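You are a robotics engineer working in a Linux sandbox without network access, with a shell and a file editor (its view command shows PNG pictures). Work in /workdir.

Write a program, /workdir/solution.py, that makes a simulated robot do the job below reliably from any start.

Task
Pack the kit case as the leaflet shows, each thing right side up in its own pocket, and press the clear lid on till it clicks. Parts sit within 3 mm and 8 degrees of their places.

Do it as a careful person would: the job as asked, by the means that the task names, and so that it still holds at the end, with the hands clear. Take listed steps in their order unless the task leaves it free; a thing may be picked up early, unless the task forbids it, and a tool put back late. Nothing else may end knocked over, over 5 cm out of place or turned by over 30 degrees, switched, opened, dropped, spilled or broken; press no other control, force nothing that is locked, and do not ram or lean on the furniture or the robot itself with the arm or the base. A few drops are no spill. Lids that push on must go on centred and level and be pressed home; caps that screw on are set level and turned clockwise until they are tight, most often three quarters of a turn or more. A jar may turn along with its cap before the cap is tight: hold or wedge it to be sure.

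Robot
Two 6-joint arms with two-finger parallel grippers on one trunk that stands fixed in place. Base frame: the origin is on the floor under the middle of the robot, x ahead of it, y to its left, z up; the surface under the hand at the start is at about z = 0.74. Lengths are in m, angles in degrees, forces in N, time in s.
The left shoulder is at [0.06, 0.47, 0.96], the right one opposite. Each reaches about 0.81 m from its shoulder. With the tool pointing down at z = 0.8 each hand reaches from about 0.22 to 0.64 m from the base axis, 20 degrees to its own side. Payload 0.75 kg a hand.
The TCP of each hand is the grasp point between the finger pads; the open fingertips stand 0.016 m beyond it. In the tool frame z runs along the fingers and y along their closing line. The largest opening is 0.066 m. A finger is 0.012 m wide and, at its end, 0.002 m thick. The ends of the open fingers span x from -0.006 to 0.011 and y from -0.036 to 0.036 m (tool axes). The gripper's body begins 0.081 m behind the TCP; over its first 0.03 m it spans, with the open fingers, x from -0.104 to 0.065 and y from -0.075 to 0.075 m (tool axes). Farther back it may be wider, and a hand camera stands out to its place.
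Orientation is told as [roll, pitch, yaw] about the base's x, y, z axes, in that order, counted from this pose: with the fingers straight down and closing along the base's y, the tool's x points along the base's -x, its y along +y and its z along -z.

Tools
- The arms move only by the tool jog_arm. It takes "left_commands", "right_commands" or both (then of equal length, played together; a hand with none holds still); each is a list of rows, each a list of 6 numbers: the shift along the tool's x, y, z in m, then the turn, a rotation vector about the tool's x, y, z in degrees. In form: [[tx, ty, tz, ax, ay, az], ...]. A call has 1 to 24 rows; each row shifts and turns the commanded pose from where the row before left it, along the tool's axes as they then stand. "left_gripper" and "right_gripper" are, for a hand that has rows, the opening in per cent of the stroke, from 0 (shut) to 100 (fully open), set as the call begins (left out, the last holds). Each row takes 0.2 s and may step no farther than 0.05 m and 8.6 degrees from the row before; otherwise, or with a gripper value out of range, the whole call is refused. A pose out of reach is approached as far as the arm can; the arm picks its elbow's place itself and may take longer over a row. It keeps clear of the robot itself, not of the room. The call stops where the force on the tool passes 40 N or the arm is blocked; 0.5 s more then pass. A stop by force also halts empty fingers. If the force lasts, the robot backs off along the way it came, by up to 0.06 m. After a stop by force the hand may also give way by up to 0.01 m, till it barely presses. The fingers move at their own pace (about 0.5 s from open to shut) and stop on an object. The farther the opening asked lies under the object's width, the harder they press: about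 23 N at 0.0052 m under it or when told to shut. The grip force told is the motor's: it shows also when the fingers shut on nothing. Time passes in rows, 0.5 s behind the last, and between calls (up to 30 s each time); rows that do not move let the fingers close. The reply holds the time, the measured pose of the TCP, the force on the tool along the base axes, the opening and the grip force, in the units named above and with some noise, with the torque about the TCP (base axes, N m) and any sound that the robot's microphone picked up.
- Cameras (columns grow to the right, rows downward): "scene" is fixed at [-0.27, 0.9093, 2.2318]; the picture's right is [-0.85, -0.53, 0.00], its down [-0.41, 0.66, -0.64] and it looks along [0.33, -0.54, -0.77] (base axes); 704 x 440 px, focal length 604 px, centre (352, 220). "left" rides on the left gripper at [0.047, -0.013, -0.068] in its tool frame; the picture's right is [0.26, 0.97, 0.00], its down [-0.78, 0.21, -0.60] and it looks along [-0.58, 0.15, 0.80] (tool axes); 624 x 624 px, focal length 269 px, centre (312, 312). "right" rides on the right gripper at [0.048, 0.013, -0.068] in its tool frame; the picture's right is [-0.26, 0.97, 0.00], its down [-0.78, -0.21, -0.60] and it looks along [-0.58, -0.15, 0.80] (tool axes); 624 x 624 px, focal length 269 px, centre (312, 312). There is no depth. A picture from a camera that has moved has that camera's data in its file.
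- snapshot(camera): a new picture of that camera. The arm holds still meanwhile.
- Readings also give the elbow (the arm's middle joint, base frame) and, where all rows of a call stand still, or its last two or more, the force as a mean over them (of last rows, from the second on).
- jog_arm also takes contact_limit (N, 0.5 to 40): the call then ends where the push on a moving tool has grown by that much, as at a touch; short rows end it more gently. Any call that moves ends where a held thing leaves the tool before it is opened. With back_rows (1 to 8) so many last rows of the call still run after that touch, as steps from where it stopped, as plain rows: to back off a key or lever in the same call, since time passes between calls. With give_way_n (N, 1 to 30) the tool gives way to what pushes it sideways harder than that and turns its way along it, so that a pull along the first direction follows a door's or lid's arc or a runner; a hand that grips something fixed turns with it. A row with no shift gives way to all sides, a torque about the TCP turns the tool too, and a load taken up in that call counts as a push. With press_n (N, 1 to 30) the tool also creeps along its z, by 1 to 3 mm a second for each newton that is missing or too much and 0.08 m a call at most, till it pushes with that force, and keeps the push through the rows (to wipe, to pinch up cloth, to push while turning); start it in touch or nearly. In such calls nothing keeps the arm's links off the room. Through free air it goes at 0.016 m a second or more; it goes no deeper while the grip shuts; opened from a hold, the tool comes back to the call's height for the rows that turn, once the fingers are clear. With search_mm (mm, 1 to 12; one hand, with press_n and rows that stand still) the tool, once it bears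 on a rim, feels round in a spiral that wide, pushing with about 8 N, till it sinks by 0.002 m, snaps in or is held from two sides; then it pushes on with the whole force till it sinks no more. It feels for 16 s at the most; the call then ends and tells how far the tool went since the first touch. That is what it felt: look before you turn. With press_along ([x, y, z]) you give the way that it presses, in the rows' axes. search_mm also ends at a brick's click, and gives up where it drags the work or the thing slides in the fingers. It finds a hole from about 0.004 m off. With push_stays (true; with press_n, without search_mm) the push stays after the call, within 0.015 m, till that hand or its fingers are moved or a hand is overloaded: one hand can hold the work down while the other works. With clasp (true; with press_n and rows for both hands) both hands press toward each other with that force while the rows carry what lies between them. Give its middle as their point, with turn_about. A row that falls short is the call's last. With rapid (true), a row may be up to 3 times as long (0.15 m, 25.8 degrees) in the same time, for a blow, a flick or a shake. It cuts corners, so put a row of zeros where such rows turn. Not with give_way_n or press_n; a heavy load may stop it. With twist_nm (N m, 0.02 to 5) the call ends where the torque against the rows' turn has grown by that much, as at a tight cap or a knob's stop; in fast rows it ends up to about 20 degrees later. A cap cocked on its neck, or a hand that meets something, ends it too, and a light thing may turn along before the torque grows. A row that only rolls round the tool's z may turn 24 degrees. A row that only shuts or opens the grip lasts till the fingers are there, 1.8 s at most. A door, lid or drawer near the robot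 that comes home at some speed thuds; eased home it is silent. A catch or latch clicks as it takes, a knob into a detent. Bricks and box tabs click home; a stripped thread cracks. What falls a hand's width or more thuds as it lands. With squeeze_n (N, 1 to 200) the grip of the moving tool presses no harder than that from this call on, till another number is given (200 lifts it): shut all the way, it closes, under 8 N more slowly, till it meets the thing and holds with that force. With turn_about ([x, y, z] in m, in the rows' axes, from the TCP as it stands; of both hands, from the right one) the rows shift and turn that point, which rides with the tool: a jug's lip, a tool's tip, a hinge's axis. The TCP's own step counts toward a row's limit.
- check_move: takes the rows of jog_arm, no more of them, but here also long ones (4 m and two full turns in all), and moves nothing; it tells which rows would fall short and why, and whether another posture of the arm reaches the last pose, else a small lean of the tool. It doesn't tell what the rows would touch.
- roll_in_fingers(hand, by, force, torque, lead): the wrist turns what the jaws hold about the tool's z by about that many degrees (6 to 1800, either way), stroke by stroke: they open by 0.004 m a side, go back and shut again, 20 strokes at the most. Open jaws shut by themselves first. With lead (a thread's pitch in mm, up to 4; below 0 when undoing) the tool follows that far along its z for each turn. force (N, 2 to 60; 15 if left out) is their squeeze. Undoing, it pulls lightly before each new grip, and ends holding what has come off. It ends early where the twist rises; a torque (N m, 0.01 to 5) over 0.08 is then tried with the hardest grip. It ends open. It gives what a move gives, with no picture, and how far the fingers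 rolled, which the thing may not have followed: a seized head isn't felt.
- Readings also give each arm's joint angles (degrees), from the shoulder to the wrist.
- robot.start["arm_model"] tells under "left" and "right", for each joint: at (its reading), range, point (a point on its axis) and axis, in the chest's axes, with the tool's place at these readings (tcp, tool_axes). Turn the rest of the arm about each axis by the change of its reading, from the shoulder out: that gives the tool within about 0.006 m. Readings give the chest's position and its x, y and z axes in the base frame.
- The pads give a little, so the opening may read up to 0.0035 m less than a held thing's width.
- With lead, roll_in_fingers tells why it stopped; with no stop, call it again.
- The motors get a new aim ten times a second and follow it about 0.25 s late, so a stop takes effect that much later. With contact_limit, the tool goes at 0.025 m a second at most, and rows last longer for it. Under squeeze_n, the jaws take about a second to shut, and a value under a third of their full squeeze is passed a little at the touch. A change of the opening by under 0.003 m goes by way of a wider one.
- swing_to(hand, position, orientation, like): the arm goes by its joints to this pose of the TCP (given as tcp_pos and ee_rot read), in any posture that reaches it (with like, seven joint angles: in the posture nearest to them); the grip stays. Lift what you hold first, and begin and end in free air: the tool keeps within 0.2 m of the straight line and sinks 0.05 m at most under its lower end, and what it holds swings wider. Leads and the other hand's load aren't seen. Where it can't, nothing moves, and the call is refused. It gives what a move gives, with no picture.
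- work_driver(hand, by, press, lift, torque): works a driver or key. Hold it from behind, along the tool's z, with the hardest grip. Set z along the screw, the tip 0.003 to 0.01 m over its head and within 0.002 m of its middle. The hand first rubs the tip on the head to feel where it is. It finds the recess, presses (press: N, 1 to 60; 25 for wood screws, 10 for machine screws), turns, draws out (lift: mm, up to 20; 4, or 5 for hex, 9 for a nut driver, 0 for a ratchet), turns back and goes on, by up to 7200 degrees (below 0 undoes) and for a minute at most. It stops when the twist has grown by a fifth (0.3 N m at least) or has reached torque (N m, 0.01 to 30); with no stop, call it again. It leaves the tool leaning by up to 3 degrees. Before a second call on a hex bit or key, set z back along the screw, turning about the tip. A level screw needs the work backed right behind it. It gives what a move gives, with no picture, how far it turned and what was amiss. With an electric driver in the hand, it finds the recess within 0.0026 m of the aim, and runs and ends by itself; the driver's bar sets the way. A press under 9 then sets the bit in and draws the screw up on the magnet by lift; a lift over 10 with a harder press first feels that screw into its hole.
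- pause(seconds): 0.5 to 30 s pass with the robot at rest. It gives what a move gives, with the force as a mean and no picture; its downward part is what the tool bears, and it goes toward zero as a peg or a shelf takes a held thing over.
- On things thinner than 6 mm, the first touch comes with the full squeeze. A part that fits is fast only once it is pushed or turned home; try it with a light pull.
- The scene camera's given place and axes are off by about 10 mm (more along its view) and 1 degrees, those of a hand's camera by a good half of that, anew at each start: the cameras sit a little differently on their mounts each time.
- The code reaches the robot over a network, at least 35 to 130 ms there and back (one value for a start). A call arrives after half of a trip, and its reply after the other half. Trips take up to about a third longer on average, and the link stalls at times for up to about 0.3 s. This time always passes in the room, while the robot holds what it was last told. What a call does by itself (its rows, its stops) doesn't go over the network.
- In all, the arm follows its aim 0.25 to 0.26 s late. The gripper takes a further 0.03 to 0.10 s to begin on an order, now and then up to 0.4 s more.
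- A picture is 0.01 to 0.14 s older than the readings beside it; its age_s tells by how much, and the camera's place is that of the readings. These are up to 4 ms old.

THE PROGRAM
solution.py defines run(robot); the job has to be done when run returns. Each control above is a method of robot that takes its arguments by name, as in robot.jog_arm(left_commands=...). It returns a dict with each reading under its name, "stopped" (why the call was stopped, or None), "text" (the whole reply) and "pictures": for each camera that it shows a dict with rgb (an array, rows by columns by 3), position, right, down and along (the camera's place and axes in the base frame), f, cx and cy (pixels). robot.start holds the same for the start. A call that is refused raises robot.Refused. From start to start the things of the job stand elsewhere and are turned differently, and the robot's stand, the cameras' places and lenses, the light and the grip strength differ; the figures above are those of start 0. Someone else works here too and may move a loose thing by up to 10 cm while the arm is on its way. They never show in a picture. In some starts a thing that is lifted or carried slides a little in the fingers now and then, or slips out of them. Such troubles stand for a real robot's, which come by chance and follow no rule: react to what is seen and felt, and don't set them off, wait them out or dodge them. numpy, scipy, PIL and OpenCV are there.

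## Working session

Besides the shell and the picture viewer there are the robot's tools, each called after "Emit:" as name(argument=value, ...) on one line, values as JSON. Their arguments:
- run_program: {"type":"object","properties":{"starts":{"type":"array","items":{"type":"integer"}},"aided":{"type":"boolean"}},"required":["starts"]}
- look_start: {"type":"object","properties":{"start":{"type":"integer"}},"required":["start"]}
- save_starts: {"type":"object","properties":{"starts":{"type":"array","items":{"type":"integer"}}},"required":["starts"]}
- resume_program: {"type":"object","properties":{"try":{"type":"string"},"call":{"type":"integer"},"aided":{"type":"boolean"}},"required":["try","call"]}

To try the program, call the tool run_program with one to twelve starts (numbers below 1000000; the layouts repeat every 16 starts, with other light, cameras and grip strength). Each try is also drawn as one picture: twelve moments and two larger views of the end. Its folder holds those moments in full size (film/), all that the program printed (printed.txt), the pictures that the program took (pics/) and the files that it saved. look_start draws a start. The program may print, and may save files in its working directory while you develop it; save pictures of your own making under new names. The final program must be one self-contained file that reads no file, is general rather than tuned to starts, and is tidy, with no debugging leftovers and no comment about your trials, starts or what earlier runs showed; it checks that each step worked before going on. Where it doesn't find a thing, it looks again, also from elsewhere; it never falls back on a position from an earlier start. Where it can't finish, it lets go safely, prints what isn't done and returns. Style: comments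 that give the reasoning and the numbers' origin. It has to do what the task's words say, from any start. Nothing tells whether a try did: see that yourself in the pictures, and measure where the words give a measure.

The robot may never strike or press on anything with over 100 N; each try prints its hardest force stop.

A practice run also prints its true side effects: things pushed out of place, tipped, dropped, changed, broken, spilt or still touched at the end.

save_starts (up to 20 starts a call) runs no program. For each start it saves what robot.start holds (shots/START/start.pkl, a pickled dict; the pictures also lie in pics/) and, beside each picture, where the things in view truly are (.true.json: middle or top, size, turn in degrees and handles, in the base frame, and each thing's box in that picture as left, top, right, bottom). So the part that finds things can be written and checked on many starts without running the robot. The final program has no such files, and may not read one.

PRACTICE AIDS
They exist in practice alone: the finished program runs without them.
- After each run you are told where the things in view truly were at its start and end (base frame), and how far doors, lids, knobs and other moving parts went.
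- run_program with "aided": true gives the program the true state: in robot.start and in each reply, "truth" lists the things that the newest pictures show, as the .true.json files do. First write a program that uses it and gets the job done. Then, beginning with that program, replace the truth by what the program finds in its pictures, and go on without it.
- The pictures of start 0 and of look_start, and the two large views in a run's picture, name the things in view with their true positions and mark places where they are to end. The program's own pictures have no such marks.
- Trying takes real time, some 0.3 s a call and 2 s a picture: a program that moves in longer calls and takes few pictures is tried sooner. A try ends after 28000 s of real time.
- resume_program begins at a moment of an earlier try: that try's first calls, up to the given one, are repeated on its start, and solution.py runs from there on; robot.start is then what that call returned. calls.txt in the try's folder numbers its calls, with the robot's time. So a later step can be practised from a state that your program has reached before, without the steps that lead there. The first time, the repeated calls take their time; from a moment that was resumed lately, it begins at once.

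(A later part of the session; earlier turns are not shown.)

```bash
cd /workdir && sed -n 1600,1925p solution.py
```

```text
SURVEY = ((0.58, 0.10, -55, 20), (0.56, 0.28, -65, -15), (0.58, 0.40, -55, -20), (0.54, 0.53, -10, -25),
          (0.38, 0.18, -15, -25), (0.43, 0.09, 30, -25), (0.38, 0.54, 10, -25), (0.39, 0.45, -20, -25))
SURVEY_HEIGHT = 0.94
FIRST_LOOKS = ((0.42, 0.12, -45, 0), (0.36, 0.02, -45, 0), (0.32, 0.08, -20, 10), (0.42, 0.2, -80, 5), (0.3, 0.2, -30, 10))
REST = (0.30, 0.52, 0, 0)


def mirrored(arm, place, height):
    x, y, heading, tilt = place
    sign = 1 if arm.side == "left" else -1
    return pose([x, sign * y, height], hand_rotation(sign * heading * DEG, tilt * DEG))


def calibration_postures(arm, case, view, count):
    """Postures far apart from one another that all show the case well, clear of things behind it."""
    draw, tries = np.random.default_rng(0).uniform, 3000
    centre = case.place[:3, 3]
    spots = np.c_[centre[:2] + draw(-0.25, 0.25, (tries, 2)), draw(0.87, 1.03, tries)]
    out = spots - SHOULDER[arm.side]
    headings = np.arctan2(out[:, 1], out[:, 0]) + draw(-110, 110, tries) * DEG
    rolls = turn(np.outer(draw(-25, 25, tries) * DEG, [1, 0, 0]))
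    tools = pose(spots, hand_rotation(headings, draw(-30, 25, tries) * DEG) @ rolls)
    joints, cameras = arm.joints_for(tools), tools @ inverse(view.tool) @ view.camera
    local = carry(inverse(cameras), carry(case.place, case.outline()[::6, :3]))
    shown = sample(view.open, local[..., :2] / np.maximum(local[..., 2:], 0.004) * view.focal + view.centre) > 0
    body, far_edge = carry(tools, gripper_points(FULL_GAP)[::5]), carry(case.place, corners(*TRAY, 0))[:, 0].max()
    good = np.flatnonzero((leeway(arm.side, joints) > 8 * DEG) & (shown.mean(1) > 0.8)
                          & (body[..., 2].min(1) > TABLE + 0.11) & (body[..., 0].max(1) < far_edge + 0.05))
    sight = cameras[good, :3, 3] - centre
    good = good[np.argsort((sight ** 2).sum(1) / sight[:, 2])[:max(60, len(good) // 2)]]  # near and steep
    chosen = [arm.joints]
    for _ in range(min(count, len(good))):
        apart = np.linalg.norm((joints[good, None] - np.array(chosen)) * [3, 2, 2, 2, 2, 1], axis=2).min(1)
        chosen.append(joints[good[apart.argmax()]])
    return chosen[1:]


def moving_points(arm):
    """Points on the gripper and under its load, in tool axes."""
    if arm.hold is None:
        return gripper_points(FULL_GAP)
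    return np.vstack([gripper_points(arm.hold.span), arm.hold.extent])


class Bench:
    """Both arms, and what they know of the table. One arm works while the other rests aside."""

    def __init__(self, robot):
        self.arms = {side: Arm(robot, side) for side in SIDES}
        self.scene = Scene()
        self.working = None
        self.last_place = np.array([0.45, 0])          # where a part was last reached for or held
        self.draw = np.random.default_rng(1).uniform  # so that no two searches look from the same places

    @property
    def hold(self):
        return self.arms["left"].hold or self.arms["right"].hold

    def travel(self, arm, goal):
        """Takes the arm and what it holds to a tool pose, over all things. Empty fingers open wide."""
        if self.working is not arm:
            self.rest()
        self.working = arm
        arm.follow(route(arm, goal, self.scene.terrain(), moving_points(arm)), None if arm.hold else FULL_GAP)
        if np.linalg.norm(arm.tool[:3, 3] - goal[:3, 3]) > 25 * MM:
            raise Trouble(f"the {arm.side} arm did not get to its place")

    def rest(self):
        if self.working is not None:
            self.travel(self.working, mirrored(self.working, REST, 1.02))
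            self.working = None

    def calibrate(self):
        """Shows each arm the case from many postures, then the table; returns views of the table."""
        case, calibration, views = self.scene.case, Calibration(self.arms), []
        case.place = None
        for arm in self.arms.values():
            arm.errors = np.zeros(18)

        def swing(arm, q):
            arm.follow(sweep(arm, arm.joints, q))

        def sight(arm):
            view = look(arm)
            fit = None if case.place is None else case.fit(view, case.place, ROUGH_CASE, COARSE)
            if fit is None or fit.share < 0.6 or fit.hits < 80:
                fit = case.search(view)
            if fit is not None:
                case.place = fit.place if case.place is None else case.place
                calibration.add(view, fit)
                calibration.solve(case)
                view.update()
                return view

        for arm in self.arms.values():
            swing(arm, arm.joints_for(mirrored(arm, REST, 1.02)))
        for arm in self.arms.values():
            for place in FIRST_LOOKS:
                swing(arm, arm.joints_for(mirrored(arm, place, 1.0)))
                view = sight(arm)
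                if view:
                    break
            else:
                raise Trouble(f"the {arm.side} hand does not find the case")
            own, postures = [view], calibration_postures(arm, case, view, 10)
            while postures:
                swing(arm, postures.pop(np.argmin([np.abs(q - arm.joints).max() for q in postures])))
                own.append(sight(arm))
            own = [view for view in own if view]
            around = carry(case.place, rectangle(0.33, 0.24, TABLE - FOAM_TOP, 5 * MM)[:, :3])
            pixels = [view.project(around)[None] for view in own]
            arm.mat_colour = np.median(np.vstack([sample(view.rgb, at)[sample(view.open, at) > 0]
                                                  for view, at in zip(own, pixels)]), 0)
            views += own[::3]
            for place in SURVEY:
                swing(arm, arm.joints_for(mirrored(arm, place, SURVEY_HEIGHT)))
                views.append(look(arm))
                fit = case.fit(views[-1], case.place, ROUGH_CASE / 5, FINE)
                if fit.hits > 150 and fit.share > 0.6:
                    calibration.add(views[-1], fit)
            calibration.solve(case)
            swing(arm, arm.joints_for(mirrored(arm, REST, 1.02)))
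        for view in views:
            view.update()
        return views

    def can_look_from(self, arm, tools, terrain):
        return (leeway(arm.side, arm.joints_for(tools)) > 0) & (terrain.headroom(carry(tools, moving_points(arm))) > 10 * MM)

    def survey(self):
        """Looks over the whole table anew, from all the places that are clear."""
        views, terrain = [], self.scene.terrain()
        for arm in sorted(self.arms.values(), key=lambda arm: arm is not self.working):
            for place in SURVEY:
                height = SURVEY_HEIGHT + 0.06 * bool(arm.hold and arm.hold.kind is LID)
                tools = np.array([mirrored(arm, place + self.draw(-1, 1, 4) * [0.015, 0.015, 10, 0], height) for _ in range(8)])
                for tool in tools[self.can_look_from(arm, tools, terrain)][:1]:
                    self.travel(arm, tool)
                    view = look(arm)
                    view.open = view.without(arm.hold.hides(view) if arm.hold else [], 4)
                    views.append(view)
        self.find_case(views)
        self.scene.take_stock(views, self.hold and self.hold.kind)
        if self.hold is None and self.scene.lid is None:
            self.hunt_lid()
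        for kind in SEARCH_ORDER:
            if self.hold is None and kind is not RING and self.scene.missing(kind) > 0:
                self.hunt(kind, views)

    def hunt_lid(self):
        """A lid that does not stand on the table lies about where it was last held, for it cannot roll."""
        lead = np.r_[self.last_place + self.draw(-0.02, 0.02, 2), TABLE + 0.085]
        place = search_fallen_lid(self.look_round(lead), lead)
        if place is not None:
            self.scene.note(Part(LID, place))

    def hunt(self, kind, views):
        """Has a close look at whatever may be a part of that kind that does not stand on the table."""
        scene = self.scene

        def traces(views):
            return [scene.traces(kind, view) for view in views]

        rows, columns = np.indices(scene.ground.shape)
        away = np.hypot(*(np.array([columns, rows]).T - to_cells(self.last_place)).T) * MAP_CELL
        for lead in leads(kind, views, traces(views), scene.ground / (1 + (away / 0.25) ** 2), 4):
            near = self.look_round(lead) if scene.missing(kind) > 0 else []
            around = np.zeros_like(scene.ground)
            fill(around, lead + circle(0.035, 0)[:, :3], 1)
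            for closer in leads(kind, near, traces(near), around, 1) if len(near) > 1 else []:
                place = search_fallen(kind, near, traces(near), closer)
                if place is not None:
                    scene.note_found(Part(kind, place))
        if scene.missing(kind) > 0:  # what was refuted may have been the part after all
            scene.refuted = [part for part in scene.refuted if part.kind is not kind]

    def look_round(self, point):
        """Close views of a point from as many sides as the nearer arm can reach."""
        arm = self.arms["left" if point[1] > 0 else "right"]
        views, terrain, count = [], self.scene.terrain(), 8000
        tools = pose(rotation=hand_rotation(self.draw(-180, 180, count) * DEG, self.draw(-30, 35, count) * DEG))
        cameras = tools @ arm.read_mount
        eyes = point + np.c_[self.draw(-0.11, 0.11, (count, 2)), self.draw(0.15, 0.19, count)]
        tools[:, :3, 3] = eyes - cameras[:, :3, 3]
        rays = ((point - eyes)[:, None] @ cameras[:, :3, :3])[:, 0]
        across, down = (rays[:, :2] / rays[:, 2:]).T
        # The fingers hide the picture's lower half, and the picture ends 1.16 focal lengths from its middle.
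        good = np.flatnonzero((np.abs(across) < 0.55) & (down < -0.35) & (down > -0.65) & (rays[:, 2] > 0))
        good = good[self.can_look_from(arm, tools[good], terrain)]
        for azimuth in np.arange(4) * 90 * DEG if len(good) else []:
            wanted = point + [0.1 * np.cos(azimuth), 0.1 * np.sin(azimuth), 0.16]
            turning = np.abs(arm.joints_for(tools[good]) - arm.joints).max(1)
            self.travel(arm, tools[good[(np.linalg.norm(eyes[good] - wanted, axis=1) + 0.01 * turning).argmin()]])
            views.append(look(arm))
        return views

    def find_case(self, views):
        case = self.scene.case
        outline, before = case.outline(), case.place

        def fit_at(place):
            case.place = levelled(place, FOAM_TOP)
            masks = [view.without(self.scene.packed_bodies(), 2) for view in views]
            return Fit(views, masks, lambda eye: outline, case.place, ON_TABLE, (5, 3, 2, 2))

        fit = fit_at(case.place)
        if fit.share < 0.5:
            guesses = [found.place for found in map(case.search, views) if found]
            fit = max([fit] + [fit_at(guess) for guess in guesses], key=lambda fit: fit.hits)
        case.place = levelled(fit.place, FOAM_TOP) if fit.share > 0.33 else before


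# ---------------------------------------------------------------- a part in the fingers

class Hold:
    """A part in an arm's fingers; grip is its pose in the tool's frame."""

    def __init__(self, arm, part, grip):
        self.arm, self.kind, self.upright, self.grip = arm, part.kind, part.upright, grip
        self.span = span(part.kind, inverse(grip))
        self.seated_grip = grip  # as it was when the part last came to rest in the fingers
        self.missed = False      # whether a push has missed the pocket
        self.bad = False         # whether this grasp is given up for setting the part in

    @property
    def place(self):
        return self.arm.tool @ self.grip

    @property
    def firm(self):
        """Whether the fingers stand as far apart as the part is wide; the pads give 1.5 mm."""
        return abs(self.arm.gap + 1.5 * MM - self.span) < 4 * MM

    @property
    def sizes(self):
        return np.r_[TRAY, LID_HEIGHT] if self.kind is LID else self.kind.sizes

    @property
    def extent(self):
        """Points all through the box that it fills, in tool axes."""
        steps = [np.linspace(0, size, int(size / 0.02) + 2) / MM for size in self.sizes]
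        return carry(self.grip, grid(*steps) - self.sizes * [0.5, 0.5, 0])

    def hides(self, view):
        place = view.tool @ self.grip
        return dark_lid_bodies(place) if self.kind is LID else [carry(place, body_points(self.kind))]

    def tool_at(self, place):
        return place @ inverse(self.grip)

    def measure(self, view, sunk=0.0):
        """Sees how the part lies in the fingers, leaving out so much of its foot as is sunk.

        It settles by 0.3 mm; if more, its weight or a push has slid it down or up. A push that
        misses the pocket may also turn it far on the pads.
        """
        if not self.firm:
            raise Trouble(f"the {self.kind.name} has slipped out")
        if not self.upright:
            return  # it is only being set down, and will be looked at there
        kind, shown, expected = self.kind, ([view], [view.open]), view.tool @ self.seated_grip
        yaw = 0.3 * DEG * (not kind.round)
        fit = fit_part(kind, *shown, expected, [0.3 * MM, 0.3 * MM, 0.3 * MM, 0.2 * DEG, 0.4 * DEG, yaw], (2, 2), sunk)
        pads, doubt = pose([0, 0, grip_height(kind)]), [MM, 0.1 * MM, 3 * MM, 0.3 * DEG, 4 * DEG, yaw]
        turns = pose(rotation=about_y(np.array([0, -7, 7, -14, 14, -21, 21] if self.missed and not sunk else [0]) * DEG))
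        slid = max((best_fit(kind, *shown, guess, doubt, grid(0, 0, (-6, -3, 0, 3)), sunk)
                    for guess in expected @ pads @ turns @ inverse(pads)), key=lambda fit: fit.closeness)
        if slid.closeness > fit.closeness + 0.2:
            fit, self.seated_grip = slid, inverse(view.tool) @ slid.place
        self.grip = inverse(view.tool) @ fit.place

    def line_up(self, mouth):
        """Sets the wrist so that the shoulder alone, sinking, takes the foot through the mouth.

        The wrist's short lever places the part to 0.5 mm; shoulder and elbow come to rest 1 to
        3 mm off. On an arc of one joint it does not matter where that joint comes to rest.
        """
        arm = self.arm
        joints = [1, 3, 4] if self.kind.round else [1, 3, 4, 5]
        levers = np.array([0, 0, 0, 0.17, 0.2, self.sizes[0] / 2])
        for _ in range(3):
            q = arm.joints

            def miss(values):
                q[joints] = values
                return difference(mouth, arm.true_pose(q) @ self.grip)[[0, 1, 2, 5]][:len(joints)] / MM

            q[joints] = least_squares(miss, q[joints], method="lm").x
            change = np.clip(q - arm.joints, -4 * DEG, 4 * DEG)
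            off = np.abs(change) * levers
            if np.linalg.norm(off) < 0.7 * MM:
                break
            arm.follow([arm.joints + change * (off > 0.2 * MM)])

    def sink(self, drop):
        """Lowers the foot by the shoulder alone."""
        arm = self.arm
        change = np.eye(6)[1] * drop / np.linalg.norm((self.place[:3, 3] - SHOULDER[arm.side])[:2])
        arm.follow([arm.joints + change * share for share in (0.4, 0.7, 1)], free=False)

    def bear(self, aim, lead, radius=0.0):
        """The shoulder leans on the foot while the wrist takes it over the aim, or once round it.

        lead is how far the foot would sink if free; blocked, each millimetre pushes with 0.8 N.
        """
        arm, q = self.arm, self.arm.joints
        if arm.command is None:
            arm.anchor()
        middle, width = arm.dead_band(q)
        _, axes, points = chain(arm.side, q)
        slopes = np.cross(axes, self.place[:3, 3] - points)
        angles = np.arange(11) * 45 * DEG
        around = np.c_[np.cos(angles), np.sin(angles), 0 * angles] * np.c_[[0.7] + [1] * 8 + [0.5, 0]]
        off = np.r_[(aim - self.place)[:2, 3], 0 if self.kind.round else difference(self.place, aim)[5]]
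        wrist = np.linalg.solve(np.c_[slopes[3:, :2], axes[3:, 2]].T, (off + (radius * around if radius else np.zeros((3, 3)))).T).T
        commands = np.tile(backward(arm.side, arm.command), (len(wrist), 1))
        commands[:, 1] = q[1] + middle[1] + width[1] - lead / slopes[1, 2]
        ways = np.sign(np.diff(wrist, axis=0, prepend=0) if radius else wrist) * [1, 1, 0]
        ways[-1] = 0
        commands[:, 3:] = q[3:] + middle[3:] + wrist + ways * width[3:]
        arm.send(commands)


# ---------------------------------------------------------------- the job

class Packer(Bench):
```

```bash
cd /workdir && sed -n 1925,2230p solution.py
```

```text
class Packer(Bench):
    def sight(self, part, views):
        """Corrects a loose part's place from close views of it."""
        kind, axes = part.kind, part.place[:3, :3]
        masks = [view.without([] if part.fallen else self.scene.bodies([part]), 2) for view in views]
        lean = 3 * DEG * (lean_of(part.place) > DEG)
        doubt = np.r_[ON_TABLE[:3] @ np.abs(axes), [lean, lean, ON_TABLE[5]] @ np.abs(axes) * [1, 1, not kind.round]]
        fit = best_fit(kind, views, masks, part.place, doubt, grid(*[(-4, 0, 4)] * 2, 0) @ axes)
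        # A part that is there shows 0.6 of its outline or more; a leg, whose shaft mirrors the mat,
        # or the lid over the case, only 0.42.
        if fit.share < (0.5 if len(views) == 1 and kind not in (LEG, LID) else 0.35):
            self.scene.refuted.append(part)
            raise Trouble(f"the {kind.name} is not as it was")
        part.place = fit.place

    def take(self, move, part):
        arm, kind, self.last_place = move.arm, part.kind, part.place[:2, 3]

        def wanted():
            return part.place @ move.take @ move.grasp

        self.travel(arm, raised(wanted(), part.points[:, 2].max() - carry(wanted(), [PAD])[0, 2] + 22 * MM))
        views = [look(arm)]
        self.sight(part, views)
        for _ in range(2):
            arm.reach(wanted(), 2 * MM, opening(kind, move.grasp, move.spare))
            views.append(look(arm))
            self.sight(part, views)
            off = (arm.tool - wanted())[:3, 3]
            if abs(off[2]) < 1.5 * MM and np.linalg.norm(off) < 3 * MM:
                break
        arm.set_gap(0)
        # Closing squares the part up between the pads, but leaves its place along them.
        view = look(arm)
        guess = view.tool @ small_move(difference(view.tool, wanted()) * [1, 0, 1, 0, 1, 0]) @ inverse(move.grasp)
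        doubt = [MM, MM, 0.3 * MM, 0.5 * DEG, 0.3 * DEG, DEG * (not kind.round)]
        fit = best_fit(kind, [view], [view.open], guess, doubt, grid((-2, 0, 2), 0, 0))
        hold = Hold(arm, part, inverse(view.tool) @ fit.place)
        if not hold.firm:
            raise Trouble(f"the fingers did not get the {kind.name}")
        arm.hold = hold
        self.scene.forget(part)

    def bring(self, hold, place):
        self.travel(hold.arm, hold.tool_at(place))
        view = look(hold.arm)
        hold.measure(view)
        return view

    def let_go(self, hold, spare):
        hold.arm.set_gap(min(hold.span + spare, FULL_GAP))
        hold.arm.hold = None
        hold.arm.go(raised(hold.arm.tool, HOVER))

    def set_down(self, hold, place):
        arm, kind = hold.arm, hold.kind
        view = self.bring(hold, raised(place, 0.025))
        if hold.upright:
            around = carry(place, rectangle(*hold.sizes[:2] + 10 * MM, 0, 3 * MM)[:, :3])
            hidden = hold.hides(view) + self.scene.bodies(lid_height=LID_HEIGHT) + [self.scene.case_body()]
            mat = view.pick(view.painted(dimmed(MAT, 0.5)), around, view.without(hidden, 3))
            if len(mat) > 10 and mat.mean() < 0.25:
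                self.scene.failed_spots.append(place[:2, 3])
                raise Trouble(f"the spot for the {kind.name} is not free")

        def off():
            return middle_of(kind, hold.place) - middle_of(kind, place)

        arm.go(hold.tool_at(raised(place, -MM)), 0.008, free=False)
        for _ in range(2):
            if off()[2] > 1.5 * MM:
                arm.go(raised(arm.tool, -2 * MM - off()[2]), free=False)
        if off()[2] > 6 * MM:
            self.scene.failed_spots.append(place[:2, 3])
            raise Trouble(f"something is under the {kind.name}")
        arm.relax()
        turned = about_z(turn_vector((hold.place @ inverse(place))[:3, :3])[2]) @ place[:3, :3]
        self.scene.note(Part(kind, round_middle(kind, middle_of(kind, place) + off() * [1, 1, 0], turned)))
        self.let_go(hold, SPARE_AT_PICK)

    def sight_case(self, views, hold=None):
        """The case's pose as close views show it."""
        case, through_lid = self.scene.case, bool(hold) and hold.kind is LID
        own = case.outline()

        def outline(eye):
            """Under the lid no pocket is open, but the packed parts show through it."""
            parts = [(pocket.content, part_outline(pocket.kind, carry(inverse(pocket.content), [eye])[0]))
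                     for pocket in case.pockets if through_lid]
            return np.vstack([own] + [moved(place, edges[edges[:, 2] > POCKET_DEPTH]) for place, edges in parts])

        hidden = [] if through_lid else self.scene.bodies()
        masks = [view.without(hidden + (hold.hides(view) if hold else []), 3) for view in views]
        doubt = [3 * MM, 3 * MM, MM, 0.3 * DEG, 0.3 * DEG, DEG]
        fit = Fit(views, masks, outline, case.place, doubt, COARSE)
        if fit.share < 0.45:  # it may have been nudged
            fit = max([fit] + [Fit(views, masks, outline, case.place @ pose(shift), doubt, COARSE)
                               for shift in grid(*[(-6, 0, 6)] * 2, 0)], key=lambda fit: fit.hits)
        if fit.share < 0.33:
            raise Trouble("the case is not where it was")
        case.place = levelled(fit.place, FOAM_TOP)
        return fit.place

    def enter(self, hold, in_case):
        """Brings the foot well into a mouth, given in the case's frame; returns the mouth as last seen.

        The bevels guide a foot in from 2 mm off under a push of 5 to 10 N. On the lip a foot reads
        up to 3 mm deep, as the foam and the arm give.
        """
        arm, kind = hold.arm, hold.kind

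        def depth():
            return -difference(mouth, hold.place)[2]

        for shift in [(0, 0, 0), (0, 0, 0), (2, 0, 0), (-2, 0, 0), (0, 2, 0), (0, -2, 0)]:
            views = [self.bring(hold, raised(self.scene.case.place @ in_case, 0.04))]
            mouth = self.sight_case(views, hold) @ in_case
            for _ in range(3):
                off = difference(raised(mouth, 5 * MM), hold.place)
                if abs(off[2]) > 2.5 * MM or np.linalg.norm(off[:2]) > 3 * MM:
                    arm.go(hold.tool_at(raised(mouth, 5 * MM)))
            views.append(look(arm))
            hold.measure(views[-1], 2 * MM)  # so near, the foot's edge is not told from the pocket's
            if lean_of(inverse(mouth) @ hold.place) > 3 * DEG:  # it has turned in the fingers
                arm.go(hold.tool_at(raised(mouth, 5 * MM)))
            mouth = self.sight_case(views, hold) @ in_case
            aim = mouth @ pose(np.multiply(shift, MM))
            inside = np.clip(sink_depth(inverse(hold.grip)) - MM, LEAST_DEPTH, 6 * MM)
            hold.line_up(aim)
            hold.sink(4 * MM - depth())
            for lead, radius in ((6, 0), (7, 0), (6, 1.5), (13, 0)):
                if depth() < inside:
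                    hold.bear(aim, lead * MM, radius * MM)
            if depth() >= inside:
                pressed = arm.tool
                arm.relax()
                hold.measure(look(arm), max(depth(), 0) + 2 * MM)
                if -difference(mouth, pressed @ hold.grip)[2] >= inside - 1.5 * MM:  # else it only slid up
                    return mouth
            hold.missed = True
        hold.bad = True
        raise Trouble(f"the {kind.name} does not go in")

    def insert(self, hold, leave, pocket):
        arm, kind = hold.arm, hold.kind
        pocket.tried = True
        mouth = self.enter(hold, pocket.place @ leave)
        deepest = sink_depth(inverse(hold.grip))
        if difference(mouth, hold.place)[2] > 2 * MM - deepest:
            arm.go(hold.tool_at(raised(mouth, -deepest)), 0.004, free=False)
        # Fingertips that bear on the foam would drag the case as they part, and stay against the part.
        excess = -difference(mouth, hold.place)[2] - max(deepest - MM, LEAST_DEPTH + MM)
        if excess > 0.5 * MM:
            hold.sink(-excess)
        # The hand rises a few millimetres askew, so it opens as wide as the neighbours allow.
        terrain = self.scene.terrain()
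        spares = [spare for spare in np.linspace(SPARE_AT_RELEASE, SPARE_AT_PICK, 4)
                  if terrain.crowding(carry(raised(arm.tool, 3 * MM), gripper_points(hold.span + spare))) < 1]
        pocket.filled = True
        self.let_go(hold, max(spares, default=SPARE_AT_RELEASE))
        view = look(arm)
        seat = self.sight_case([view]) @ raised(pocket.place, -POCKET_DEPTH)
        shown = [view], [view.without(self.scene.bodies([pocket]), 2)]
        fit = fit_part(kind, *shown, seat, [1.5 * MM, 1.5 * MM, 0.5 * MM, 0.5 * DEG, 0.5 * DEG, 2 * DEG * (not kind.round)],
                       FINE, POCKET_DEPTH)
        pocket.filled = fit.share > 0.5 and np.linalg.norm(difference(seat, fit.place)[:3]) < 2.5 * MM
        if not pocket.filled:
            raise Trouble(f"the {kind.name} does not seem to sit in its pocket")

    def put_lid_on(self, hold, leave):
        """Sets the lid round the foam and presses till it clicks, which takes 8 to 15 N."""
        arm = hold.arm
        arm.sounds = ""
        mouth = self.enter(hold, leave)
        for force in (8, 13, 18, 25):
            if "snap" not in arm.sounds:
                arm.command = None
                arm.call(arm.robot.jog_arm, **{arm.side + "_commands": [[0] * 6] * 10}, press_n=force,
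                         press_along=(-arm.tool[2, :3]).tolist())
        if "snap" not in arm.sounds:
            hold.bad = True
            raise Trouble("the lid does not click")
        arm.relax()
        self.scene.closed = True
        self.scene.note(Part(LID, self.scene.goal(LID)))
        self.let_go(hold, SPARE_AT_PICK)

    def back_off(self):
        """Lifts the working hand clear. It keeps a part that it holds well, and lets go of all else."""
        arm = self.working
        if arm is not None:
            arm.relax()
            if arm.hold:
                self.last_place = arm.tool[:2, 3]
            if not (arm.hold and arm.hold.firm):
                self.scene.lid_lost |= bool(arm.hold) and arm.hold.kind is LID
                arm.hold = None
                arm.set_gap(min(arm.gap + 10 * MM, FULL_GAP))
            arm.go(raised(arm.tool, 0.04 + 0.04 * self.scene.lid_lost))

    def choose(self):
        """The part to take next, and how: the leaflet's next, unless another has to be moved first."""
        scene, arms = self.scene, list(self.arms.values())
        kind = scene.next_kind
        for part in scene.loose:
            if part.fallen or (part.kind not in (kind, RING) and soon_hemmed_in(arms, scene, part)):
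                move = plan_move(arms, scene, part, direct=part.kind is kind)
                if move:
                    return move, part
        parts = [part for part in scene.loose + [scene.lid] if part and part.kind is kind]
        plans = [(move, part) for part in parts for move in [plan_move(arms, scene, part)] if move]
        if plans:
            return min(plans, key=lambda plan: plan[0].cost)
        for part in parts:
            near = sorted((other for other in scene.loose if other is not part and other.kind is not RING),
                          key=lambda other: np.linalg.norm((other.place - part.place)[:2, 3]))[:3]
            for group in [group for size in (1, 2, 3) for group in combinations(near, size)]:
                for other in group if can_be_taken(arms, scene, part, list(group)) else []:
                    move = plan_move(arms, scene, other, direct=False)
                    if move:
                        return move, other
        raise Trouble(f"no {kind.name} is in {'reach' if parts else 'sight'}")

    def advance(self):
        """Does the next step of the leaflet, or takes a part a stage nearer to its place."""
        scene = self.scene
        if self.hold is None:
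            move, part = self.choose()
            self.take(move, part)
        hold = self.hold
        move = plan_move(list(self.arms.values()), scene, hold, direct=hold.kind is scene.next_kind and not hold.bad)
        if move is None:
            raise Trouble(f"there is no place in reach for the {hold.kind.name}")
        if move.spot is not None:
            self.set_down(hold, move.spot @ move.leave)
            if not hold.upright and lean_of(move.spot) < DEG:
                self.survey()  # shows whether the right end has come up
        elif hold.kind is LID:
            self.put_lid_on(hold, move.leave)
        else:
            self.insert(hold, move.leave, scene.next_pocket(hold.kind))
            if scene.next_kind is LID:
                self.survey()  # all must be right before the lid locks it in

    def pack(self):
        """Works through the leaflet; after any trouble it takes stock and goes on from what it finds."""
        for last in (False, False, True):
            try:
                self.scene.take_stock(self.calibrate())
                break
            except SNAGS as trouble:
                if last:
                    raise
        moves, troubles, unsure = Counter(), Counter(), False
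        while not self.scene.closed:
            step = sum(pocket.filled for pocket in self.scene.case.pockets)
            moves[step] += 1
            try:
                if unsure:
                    self.back_off()
                    self.survey()
                    unsure = False
                self.advance()
            except SNAGS as trouble:
                troubles[step] += 1
                unsure = True
                if troubles[step] > 6:
                    raise
            if moves[step] > 20:
                raise Trouble("the work does not get on")

    def put_aside(self):
        """Sets what is still held down on a free spot; failing that, lowers it where it is till it touches."""
        self.back_off()
        hold = self.hold
        if hold is None:
            return
        move = plan_move(list(self.arms.values()), self.scene, hold, direct=False)
        if move is not None:
            self.set_down(hold, move.spot @ move.leave)
            return
        drop = self.scene.terrain().headroom(carry(hold.arm.tool, hold.extent))
        hold.arm.go(raised(hold.arm.tool, -max(drop, 0)), 0.008, free=False)
        self.let_go(hold, SPARE_AT_PICK)


def run(robot):
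    packer = Packer(robot)
    steps = [packer.rest]
    try:
        packer.pack()
    except SNAGS as trouble:
        unpacked = [pocket.kind.name for pocket in packer.scene.case.pockets if not pocket.filled]
        print(f"Stopped because {trouble}. Not done: {', '.join(unpacked + ['the lid'])}.")
        steps.insert(0, packer.put_aside)
    for step in steps:
        try:
            step()
        except SNAGS as trouble:
            print(f"While clearing the hands, {trouble}.")
    if packer.scene.closed:
        print("All parts are seen in their pockets, and the lid has clicked.")
```

```bash
cd /workdir && grep -n '# dev$' dev/src/*.py | cut -c1-200; awk 'length>130' solution.py | wc -l; awk 'length>120' solution.py | wc -l; cat dev/t50.py; cat dev/t53.py; python -m pyflakes solution.py 2>&1 | head
```

```text
dev/src/20_arm.py:86:            note('   STOP', self.reply['stopped'], self.reply['text'].split('chest axes')[-1][60:400], self.reply['text'].split('time:')[0][:200])  # dev
dev/src/20_arm.py:100:            note('   ANCHOR FAILED')  # dev
dev/src/40_case.py:162:        note('calibration', len(self.sightings), np.sqrt((misfits(values) ** 2).mean(1)).max(), np.abs(values[:36] / np.tile(ERROR_SIZES, 2)).max()) if len(self.sightings) % 8 =
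dev/src/55_fallen.py:97:    note('   fallen', kind.name, [view.index for view in views], lead / MM, middle_of(kind, best.place) / MM, 'lean', lean_of(best.place) / DEG, 'close', best.closeness, 'top',
dev/src/55_fallen.py:113:    note('   fallen lid', [view.index for view in views], lead / MM, np.array([middle_of(HANDLE, h) for h in handles]) / MM, best.place[:3, 3] / MM, 'lean', lean_of(best.place
dev/src/60_scene.py:162:        if not pocket.filled or scores[0] < .55: note('   pocket', kind.name, pocket.filled, *scores, seated.closeness, proud.closeness, difference(seat, proud.place)[:3] / MM)
dev/src/60_scene.py:197:        note('   stock', [(k.name, self.missing(k)) for k in SEARCH_ORDER + (LID,) if self.missing(k)])  # dev
dev/src/70_plan.py:154:            note('   righting', spare / MM, start[k, way], costs[end, k, way], worth[end], 'to lean', lean_of(places[end]) / DEG, 'tilt', np.arcsin((places[end] @ grasps[way])[2
dev/src/80_robot.py:213:        note('find_case', fit.hits, fit.share)  # dev
dev/src/80_robot.py:217:            note('find_case again', len(guesses), fit.hits, fit.share)  # dev
dev/src/90_job.py:58:        a, b = difference(expected, fit.place), difference(expected, slid.place)  # dev
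dev/src/90_job.py:59:        note('   hand', view.index, fit.seen, fit.closeness, np.r_[a[:3] / MM, a[4] / DEG], '|', slid.closeness, np.r_[b[:3] / MM, b[4] / DEG], 'gap', self.arm.gap / MM)  # dev
dev/src/90_job.py:61:            note('   SLID')  # dev
dev/src/90_job.py:83:            note('   line', (change * levers / MM)[3:], (self.place[2, 3] - mouth[2, 3]) / MM)  # dev
dev/src/90_job.py:128:        d = difference(part.place, fit.place)  # dev
dev/src/90_job.py:129:        note('   sight', views[-1].index, fit.hits, fit.share, d[:3] / MM, d[3:] / DEG)  # dev
dev/src/90_job.py:159:        d = difference(guess, fit.place)  # dev
dev/src/90_job.py:160:        note('   off', off[:3] / MM, 'held', view.index, fit.seen, fit.closeness, d[:3] / MM, d[3:] / DEG, 'gap', arm.gap / MM)  # dev
dev/src/90_job.py:185:            note('   spot', view.index, len(mat), mat.mean())  # dev
dev/src/90_job.py:197:        note('   down', off() / MM, difference(place, hold.place)[3:] / DEG)  # dev
dev/src/90_job.py:224:        d = difference(case.place, fit.place)  # dev
dev/src/90_job.py:225:        note('   case', views[-1].index, fit.hits, fit.share, d[:3] / MM, d[3:] / DEG)  # dev
dev/src/90_job.py:243:            attempt = hold.__dict__['attempt'] = hold.__dict__.get('attempt', -1) + 1  # dev
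dev/src/90_job.py:259:            note('   sink', difference(mouth, hold.place)[:3] / MM, arm.reply[arm.side + '_force'], 'inside', inside / MM)  # dev
dev/src/90_job.py:260:            stage = -1  # dev
dev/src/90_job.py:264:                    stage += 1  # dev
dev/src/90_job.py:265:                    note('   bear', stage, difference(mouth, hold.place)[:3] / MM, arm.reply[arm.side + '_force'])  # dev
dev/src/90_job.py:270:                note('   ATTEMPT', kind.name, attempt, stage, depth() / MM)  # dev
dev/src/90_job.py:284:        note('   deep', difference(mouth, hold.place)[:3] / MM, deepest / MM)  # dev
dev/src/90_job.py:289:            note('   eased', excess / MM, difference(mouth, hold.place)[:3] / MM)  # dev
dev/src/90_job.py:294:        note('   spare', max(spares, default=SPARE_AT_RELEASE) / MM)  # dev
dev/src/90_job.py:302:        d = difference(seat, fit.place)  # dev
dev/src/90_job.py:303:        note('   check', view.index, fit.seen, fit.share, fit.closeness, d[:3] / MM, d[3:] / DEG)  # dev
dev/src/90_job.py:318:                note('   press', force, difference(mouth, hold.place) / np.repeat([MM, DEG], 3), arm.reply[arm.side + '_force'], arm.sounds)  # dev
dev/src/90_job.py:326:        look(arm)  # dev
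dev/src/90_job.py:369:            note(part.kind.name, move.arm.side, 'tilt', round(np.arcsin((part.place @ move.take @ move.grasp)[2, 0]) / DEG), 'lean', round(lean_of(part.place) / DEG), 'cost', mov
dev/src/90_job.py:375:        note('   move', move.cost, move.spot is not None and move.spot[:2, 3] / MM, 'J', move.arm.joints_for(hold.tool_at((scene.goal(hold.kind) if move.spot is None else move.sp
dev/src/90_job.py:394:                note('TROUBLE', trouble, '' if isinstance(trouble, Trouble) else traceback.format_exc())  # dev
dev/src/90_job.py:397:        note('found', len(self.scene.loose), self.scene.lid is not None, self.scene.leaflet is not None)  # dev
dev/src/90_job.py:409:                note('TROUBLE', trouble, '' if isinstance(trouble, Trouble) else traceback.format_exc())  # dev
dev/src/90_job.py:410:                dump()  # dev
5
35
from ld import *
from ld import _A
import os
# offline dry run of the planner on recorded calibrations
LOGS={0:(21,48),1:(22,49),2:(22,50),3:(22,51),4:(22,52),5:(21,53),6:(22,54),7:(22,55),8:(22,56),9:(22,57),10:(22,58),12:(22,60),13:(22,61),14:(21,62),15:(22,63)}
def scene_of(k):
    f=f'/tmp/sc{k}.pkl'
    if not os.path.exists(f):
        L=load(*LOGS[k]);idx=[i for i,d in enumerate(L['views'][:45]) if d['tag']=='calibrate' or (d['tag']=='sight' and i%3==0)]
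        V=[view(L,i) for i in idx];sc=Scene();sc.case.place=L['case'];sc.take_stock(V)
        A=[(side,[d['mount'] for d in L['views'] if d['side']==side][0],L['errors'][side]) for side in SIDES]
        pickle.dump((L['case'],sc.lid.place,sc.leaflet,sc.bare,sc.strange,sc.ground,[(p.kind.name,p.place) for p in sc.loose],A),open(f,'wb'))
    d=pickle.load(open(f,'rb'));sc=Scene();sc.case.place,lid,sc.leaflet,sc.bare,sc.strange,sc.ground=d[:6];sc.loose=[Part(KN[n],P) for n,P in d[6]];sc.lid=Part(LID,lid)
    return sc,[_A(*a) for a in d[7]]
class FA(_A):
    hold=None
    @property
    def joints(s): return s.q
def dry(k):
    sc,arms=scene_of(k);t=time.time();out=''
    arms=[FA(a.side,a.read_mount,a.errors) for a in arms]
    for a in arms:a.q=a.joints_for(mirrored(a,REST,1.02))
    P=Packer.__new__(Packer);P.scene=sc;P.arms={a.side:a for a in arms}
    def go(a,goal):
        try: a.q=route(a,goal,sc.terrain(),moving_points(a))[-1];return ''
        except Trouble as e: return '[NOWAY]'
    for _ in range(40):
        try: m,p=P.choose()
        except Trouble as e: out+=' '+str(e);break
        kind=p.kind;a=m.arm;w=p.place@m.take@m.grasp
        for b in arms:
            if b is not a: out+=go(b,mirrored(b,REST,1.02))
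        out+=go(a,raised(w,p.points[:,2].max()-carry(w,[PAD])[0,2]+.022));a.q=a.joints_for(w);sc.forget(p)
        h=a.hold=Hold(a,p,inverse(m.grasp));m2=plan_move(arms,sc,h,kind is sc.next_kind)
        goal=(sc.goal(kind) if m2.spot is None else m2.spot)@m2.leave
        out+=go(a,h.tool_at(raised(goal,.052 if m2.spot is None else .025)))
        out+=' %s:%s%d/%.0f%s%s'%(kind.name.split()[-1][:3] if kind not in BOXES else kind.name[:3].upper(),a.side[0],round(np.arcsin(m.grasp[2,0])/DEG)*-1,m.cost,'>' if m2.spot is not None else '','!'*((m.spot is None)!=(m2.spot is None)))
        a.q=a.joints_for(raised(h.tool_at(goal),.06));a.hold=None
        if m2.spot is not None: p.place=goal;sc.note(p)
        elif kind is LID: break
        else: sc.next_pocket(kind).filled=True
    print(k,out,'t%.0f'%(time.time()-t),flush=True)
if __name__=='__main__':
    for k in map(int,sys.argv[1:]) if sys.argv[1:] else LOGS: dry(k)
from t50 import *
def poly(P): return cv2.convexHull((P[:,:2]*1e3).astype(np.float32))
def gap(a,b): return min(min(-cv2.pointPolygonTest(y,tuple(map(float,p[0])),True) for p in x) for x,y in((a,b),(b,a)))
def shapes(sc): return poly(sc.case_body()),poly(lid_bodies(sc.lid.place)[0]),poly(leaflet_points(sc.leaflet))
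if __name__=='__main__':
  for k in LOGS:
    sc,arms=scene_of(k);ps=[poly(p.points) for p in sc.loose];S=shapes(sc)
    pp=sorted(gap(a,b) for a,b in combinations(ps,2))[:3]
    print(k,'pp',np.round(pp),'case/lid/leaf',[round(min(gap(a,s) for a in ps)) for s in S],'reach',np.round(sorted(reach_to(p.place) for p in sc.loose if p.kind is not RING)[-2:],2),'lid',sc.lid.place[:2,3].round(2),round(yaw_of(sc.lid.place)/DEG),'case',sc.case.place[:2,3].round(2),'leaf',sc.leaflet[:2,3].round(2),round(yaw_of(sc.leaflet)/DEG),round(gap(S[0],S[2])),round(gap(S[0],S[1])),round(gap(S[2],S[1])))
python3.13: No module named pyflakes
```

```bash
cd /workdir && cp -r dev/src dev/src_v6 && sed -n 385,420p dev/src/90_job.py && awk 'length>120 {print FILENAME": "FNR": "length}' solution.py | head -50
```

```text
                self.survey()  # all must be right before the lid locks it in

    def pack(self):
        """Works through the leaflet; after any trouble it takes stock and goes on from what it finds."""
        for last in (False, False, True):
            try:
                self.scene.take_stock(self.calibrate())
                break
            except SNAGS as trouble:
                note('TROUBLE', trouble, '' if isinstance(trouble, Trouble) else traceback.format_exc())  # dev
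                if last:
                    raise
        note('found', len(self.scene.loose), self.scene.lid is not None, self.scene.leaflet is not None)  # dev
        moves, troubles, unsure = Counter(), Counter(), False
        while not self.scene.closed:
            step = sum(pocket.filled for pocket in self.scene.case.pockets)
            moves[step] += 1
            try:
                if unsure:
                    self.back_off()
                    self.survey()
                    unsure = False
                self.advance()
            except SNAGS as trouble:
                note('TROUBLE', trouble, '' if isinstance(trouble, Trouble) else traceback.format_exc())  # dev
                dump()  # dev
                troubles[step] += 1
                unsure = True
                if troubles[step] > 6:
                    raise
            if moves[step] > 20:
                raise Trouble("the work does not get on")

    def put_aside(self):
        """Sets what is still held down on a free spot; failing that, lowers it where it is till it touches."""
        self.back_off()
solution.py: 606: 126
solution.py: 607: 122
solution.py: 674: 131
solution.py: 718: 121
solution.py: 747: 122
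solution.py: 804: 128
solution.py: 825: 128
solution.py: 879: 124
solution.py: 896: 129
solution.py: 920: 128
solution.py: 988: 133
solution.py: 996: 126
solution.py: 1004: 123
solution.py: 1023: 129
solution.py: 1052: 128
solution.py: 1088: 130
solution.py: 1090: 127
solution.py: 1105: 126
solution.py: 1240: 122
solution.py: 1263: 135
solution.py: 1267: 142
solution.py: 1338: 121
solution.py: 1412: 125
solution.py: 1425: 123
solution.py: 1446: 127
solution.py: 1470: 123
solution.py: 1471: 123
solution.py: 1477: 125
solution.py: 1515: 130
solution.py: 1603: 123
solution.py: 1727: 125
solution.py: 1735: 128
solution.py: 1864: 121
solution.py: 1914: 132
solution.py: 2088: 124
```

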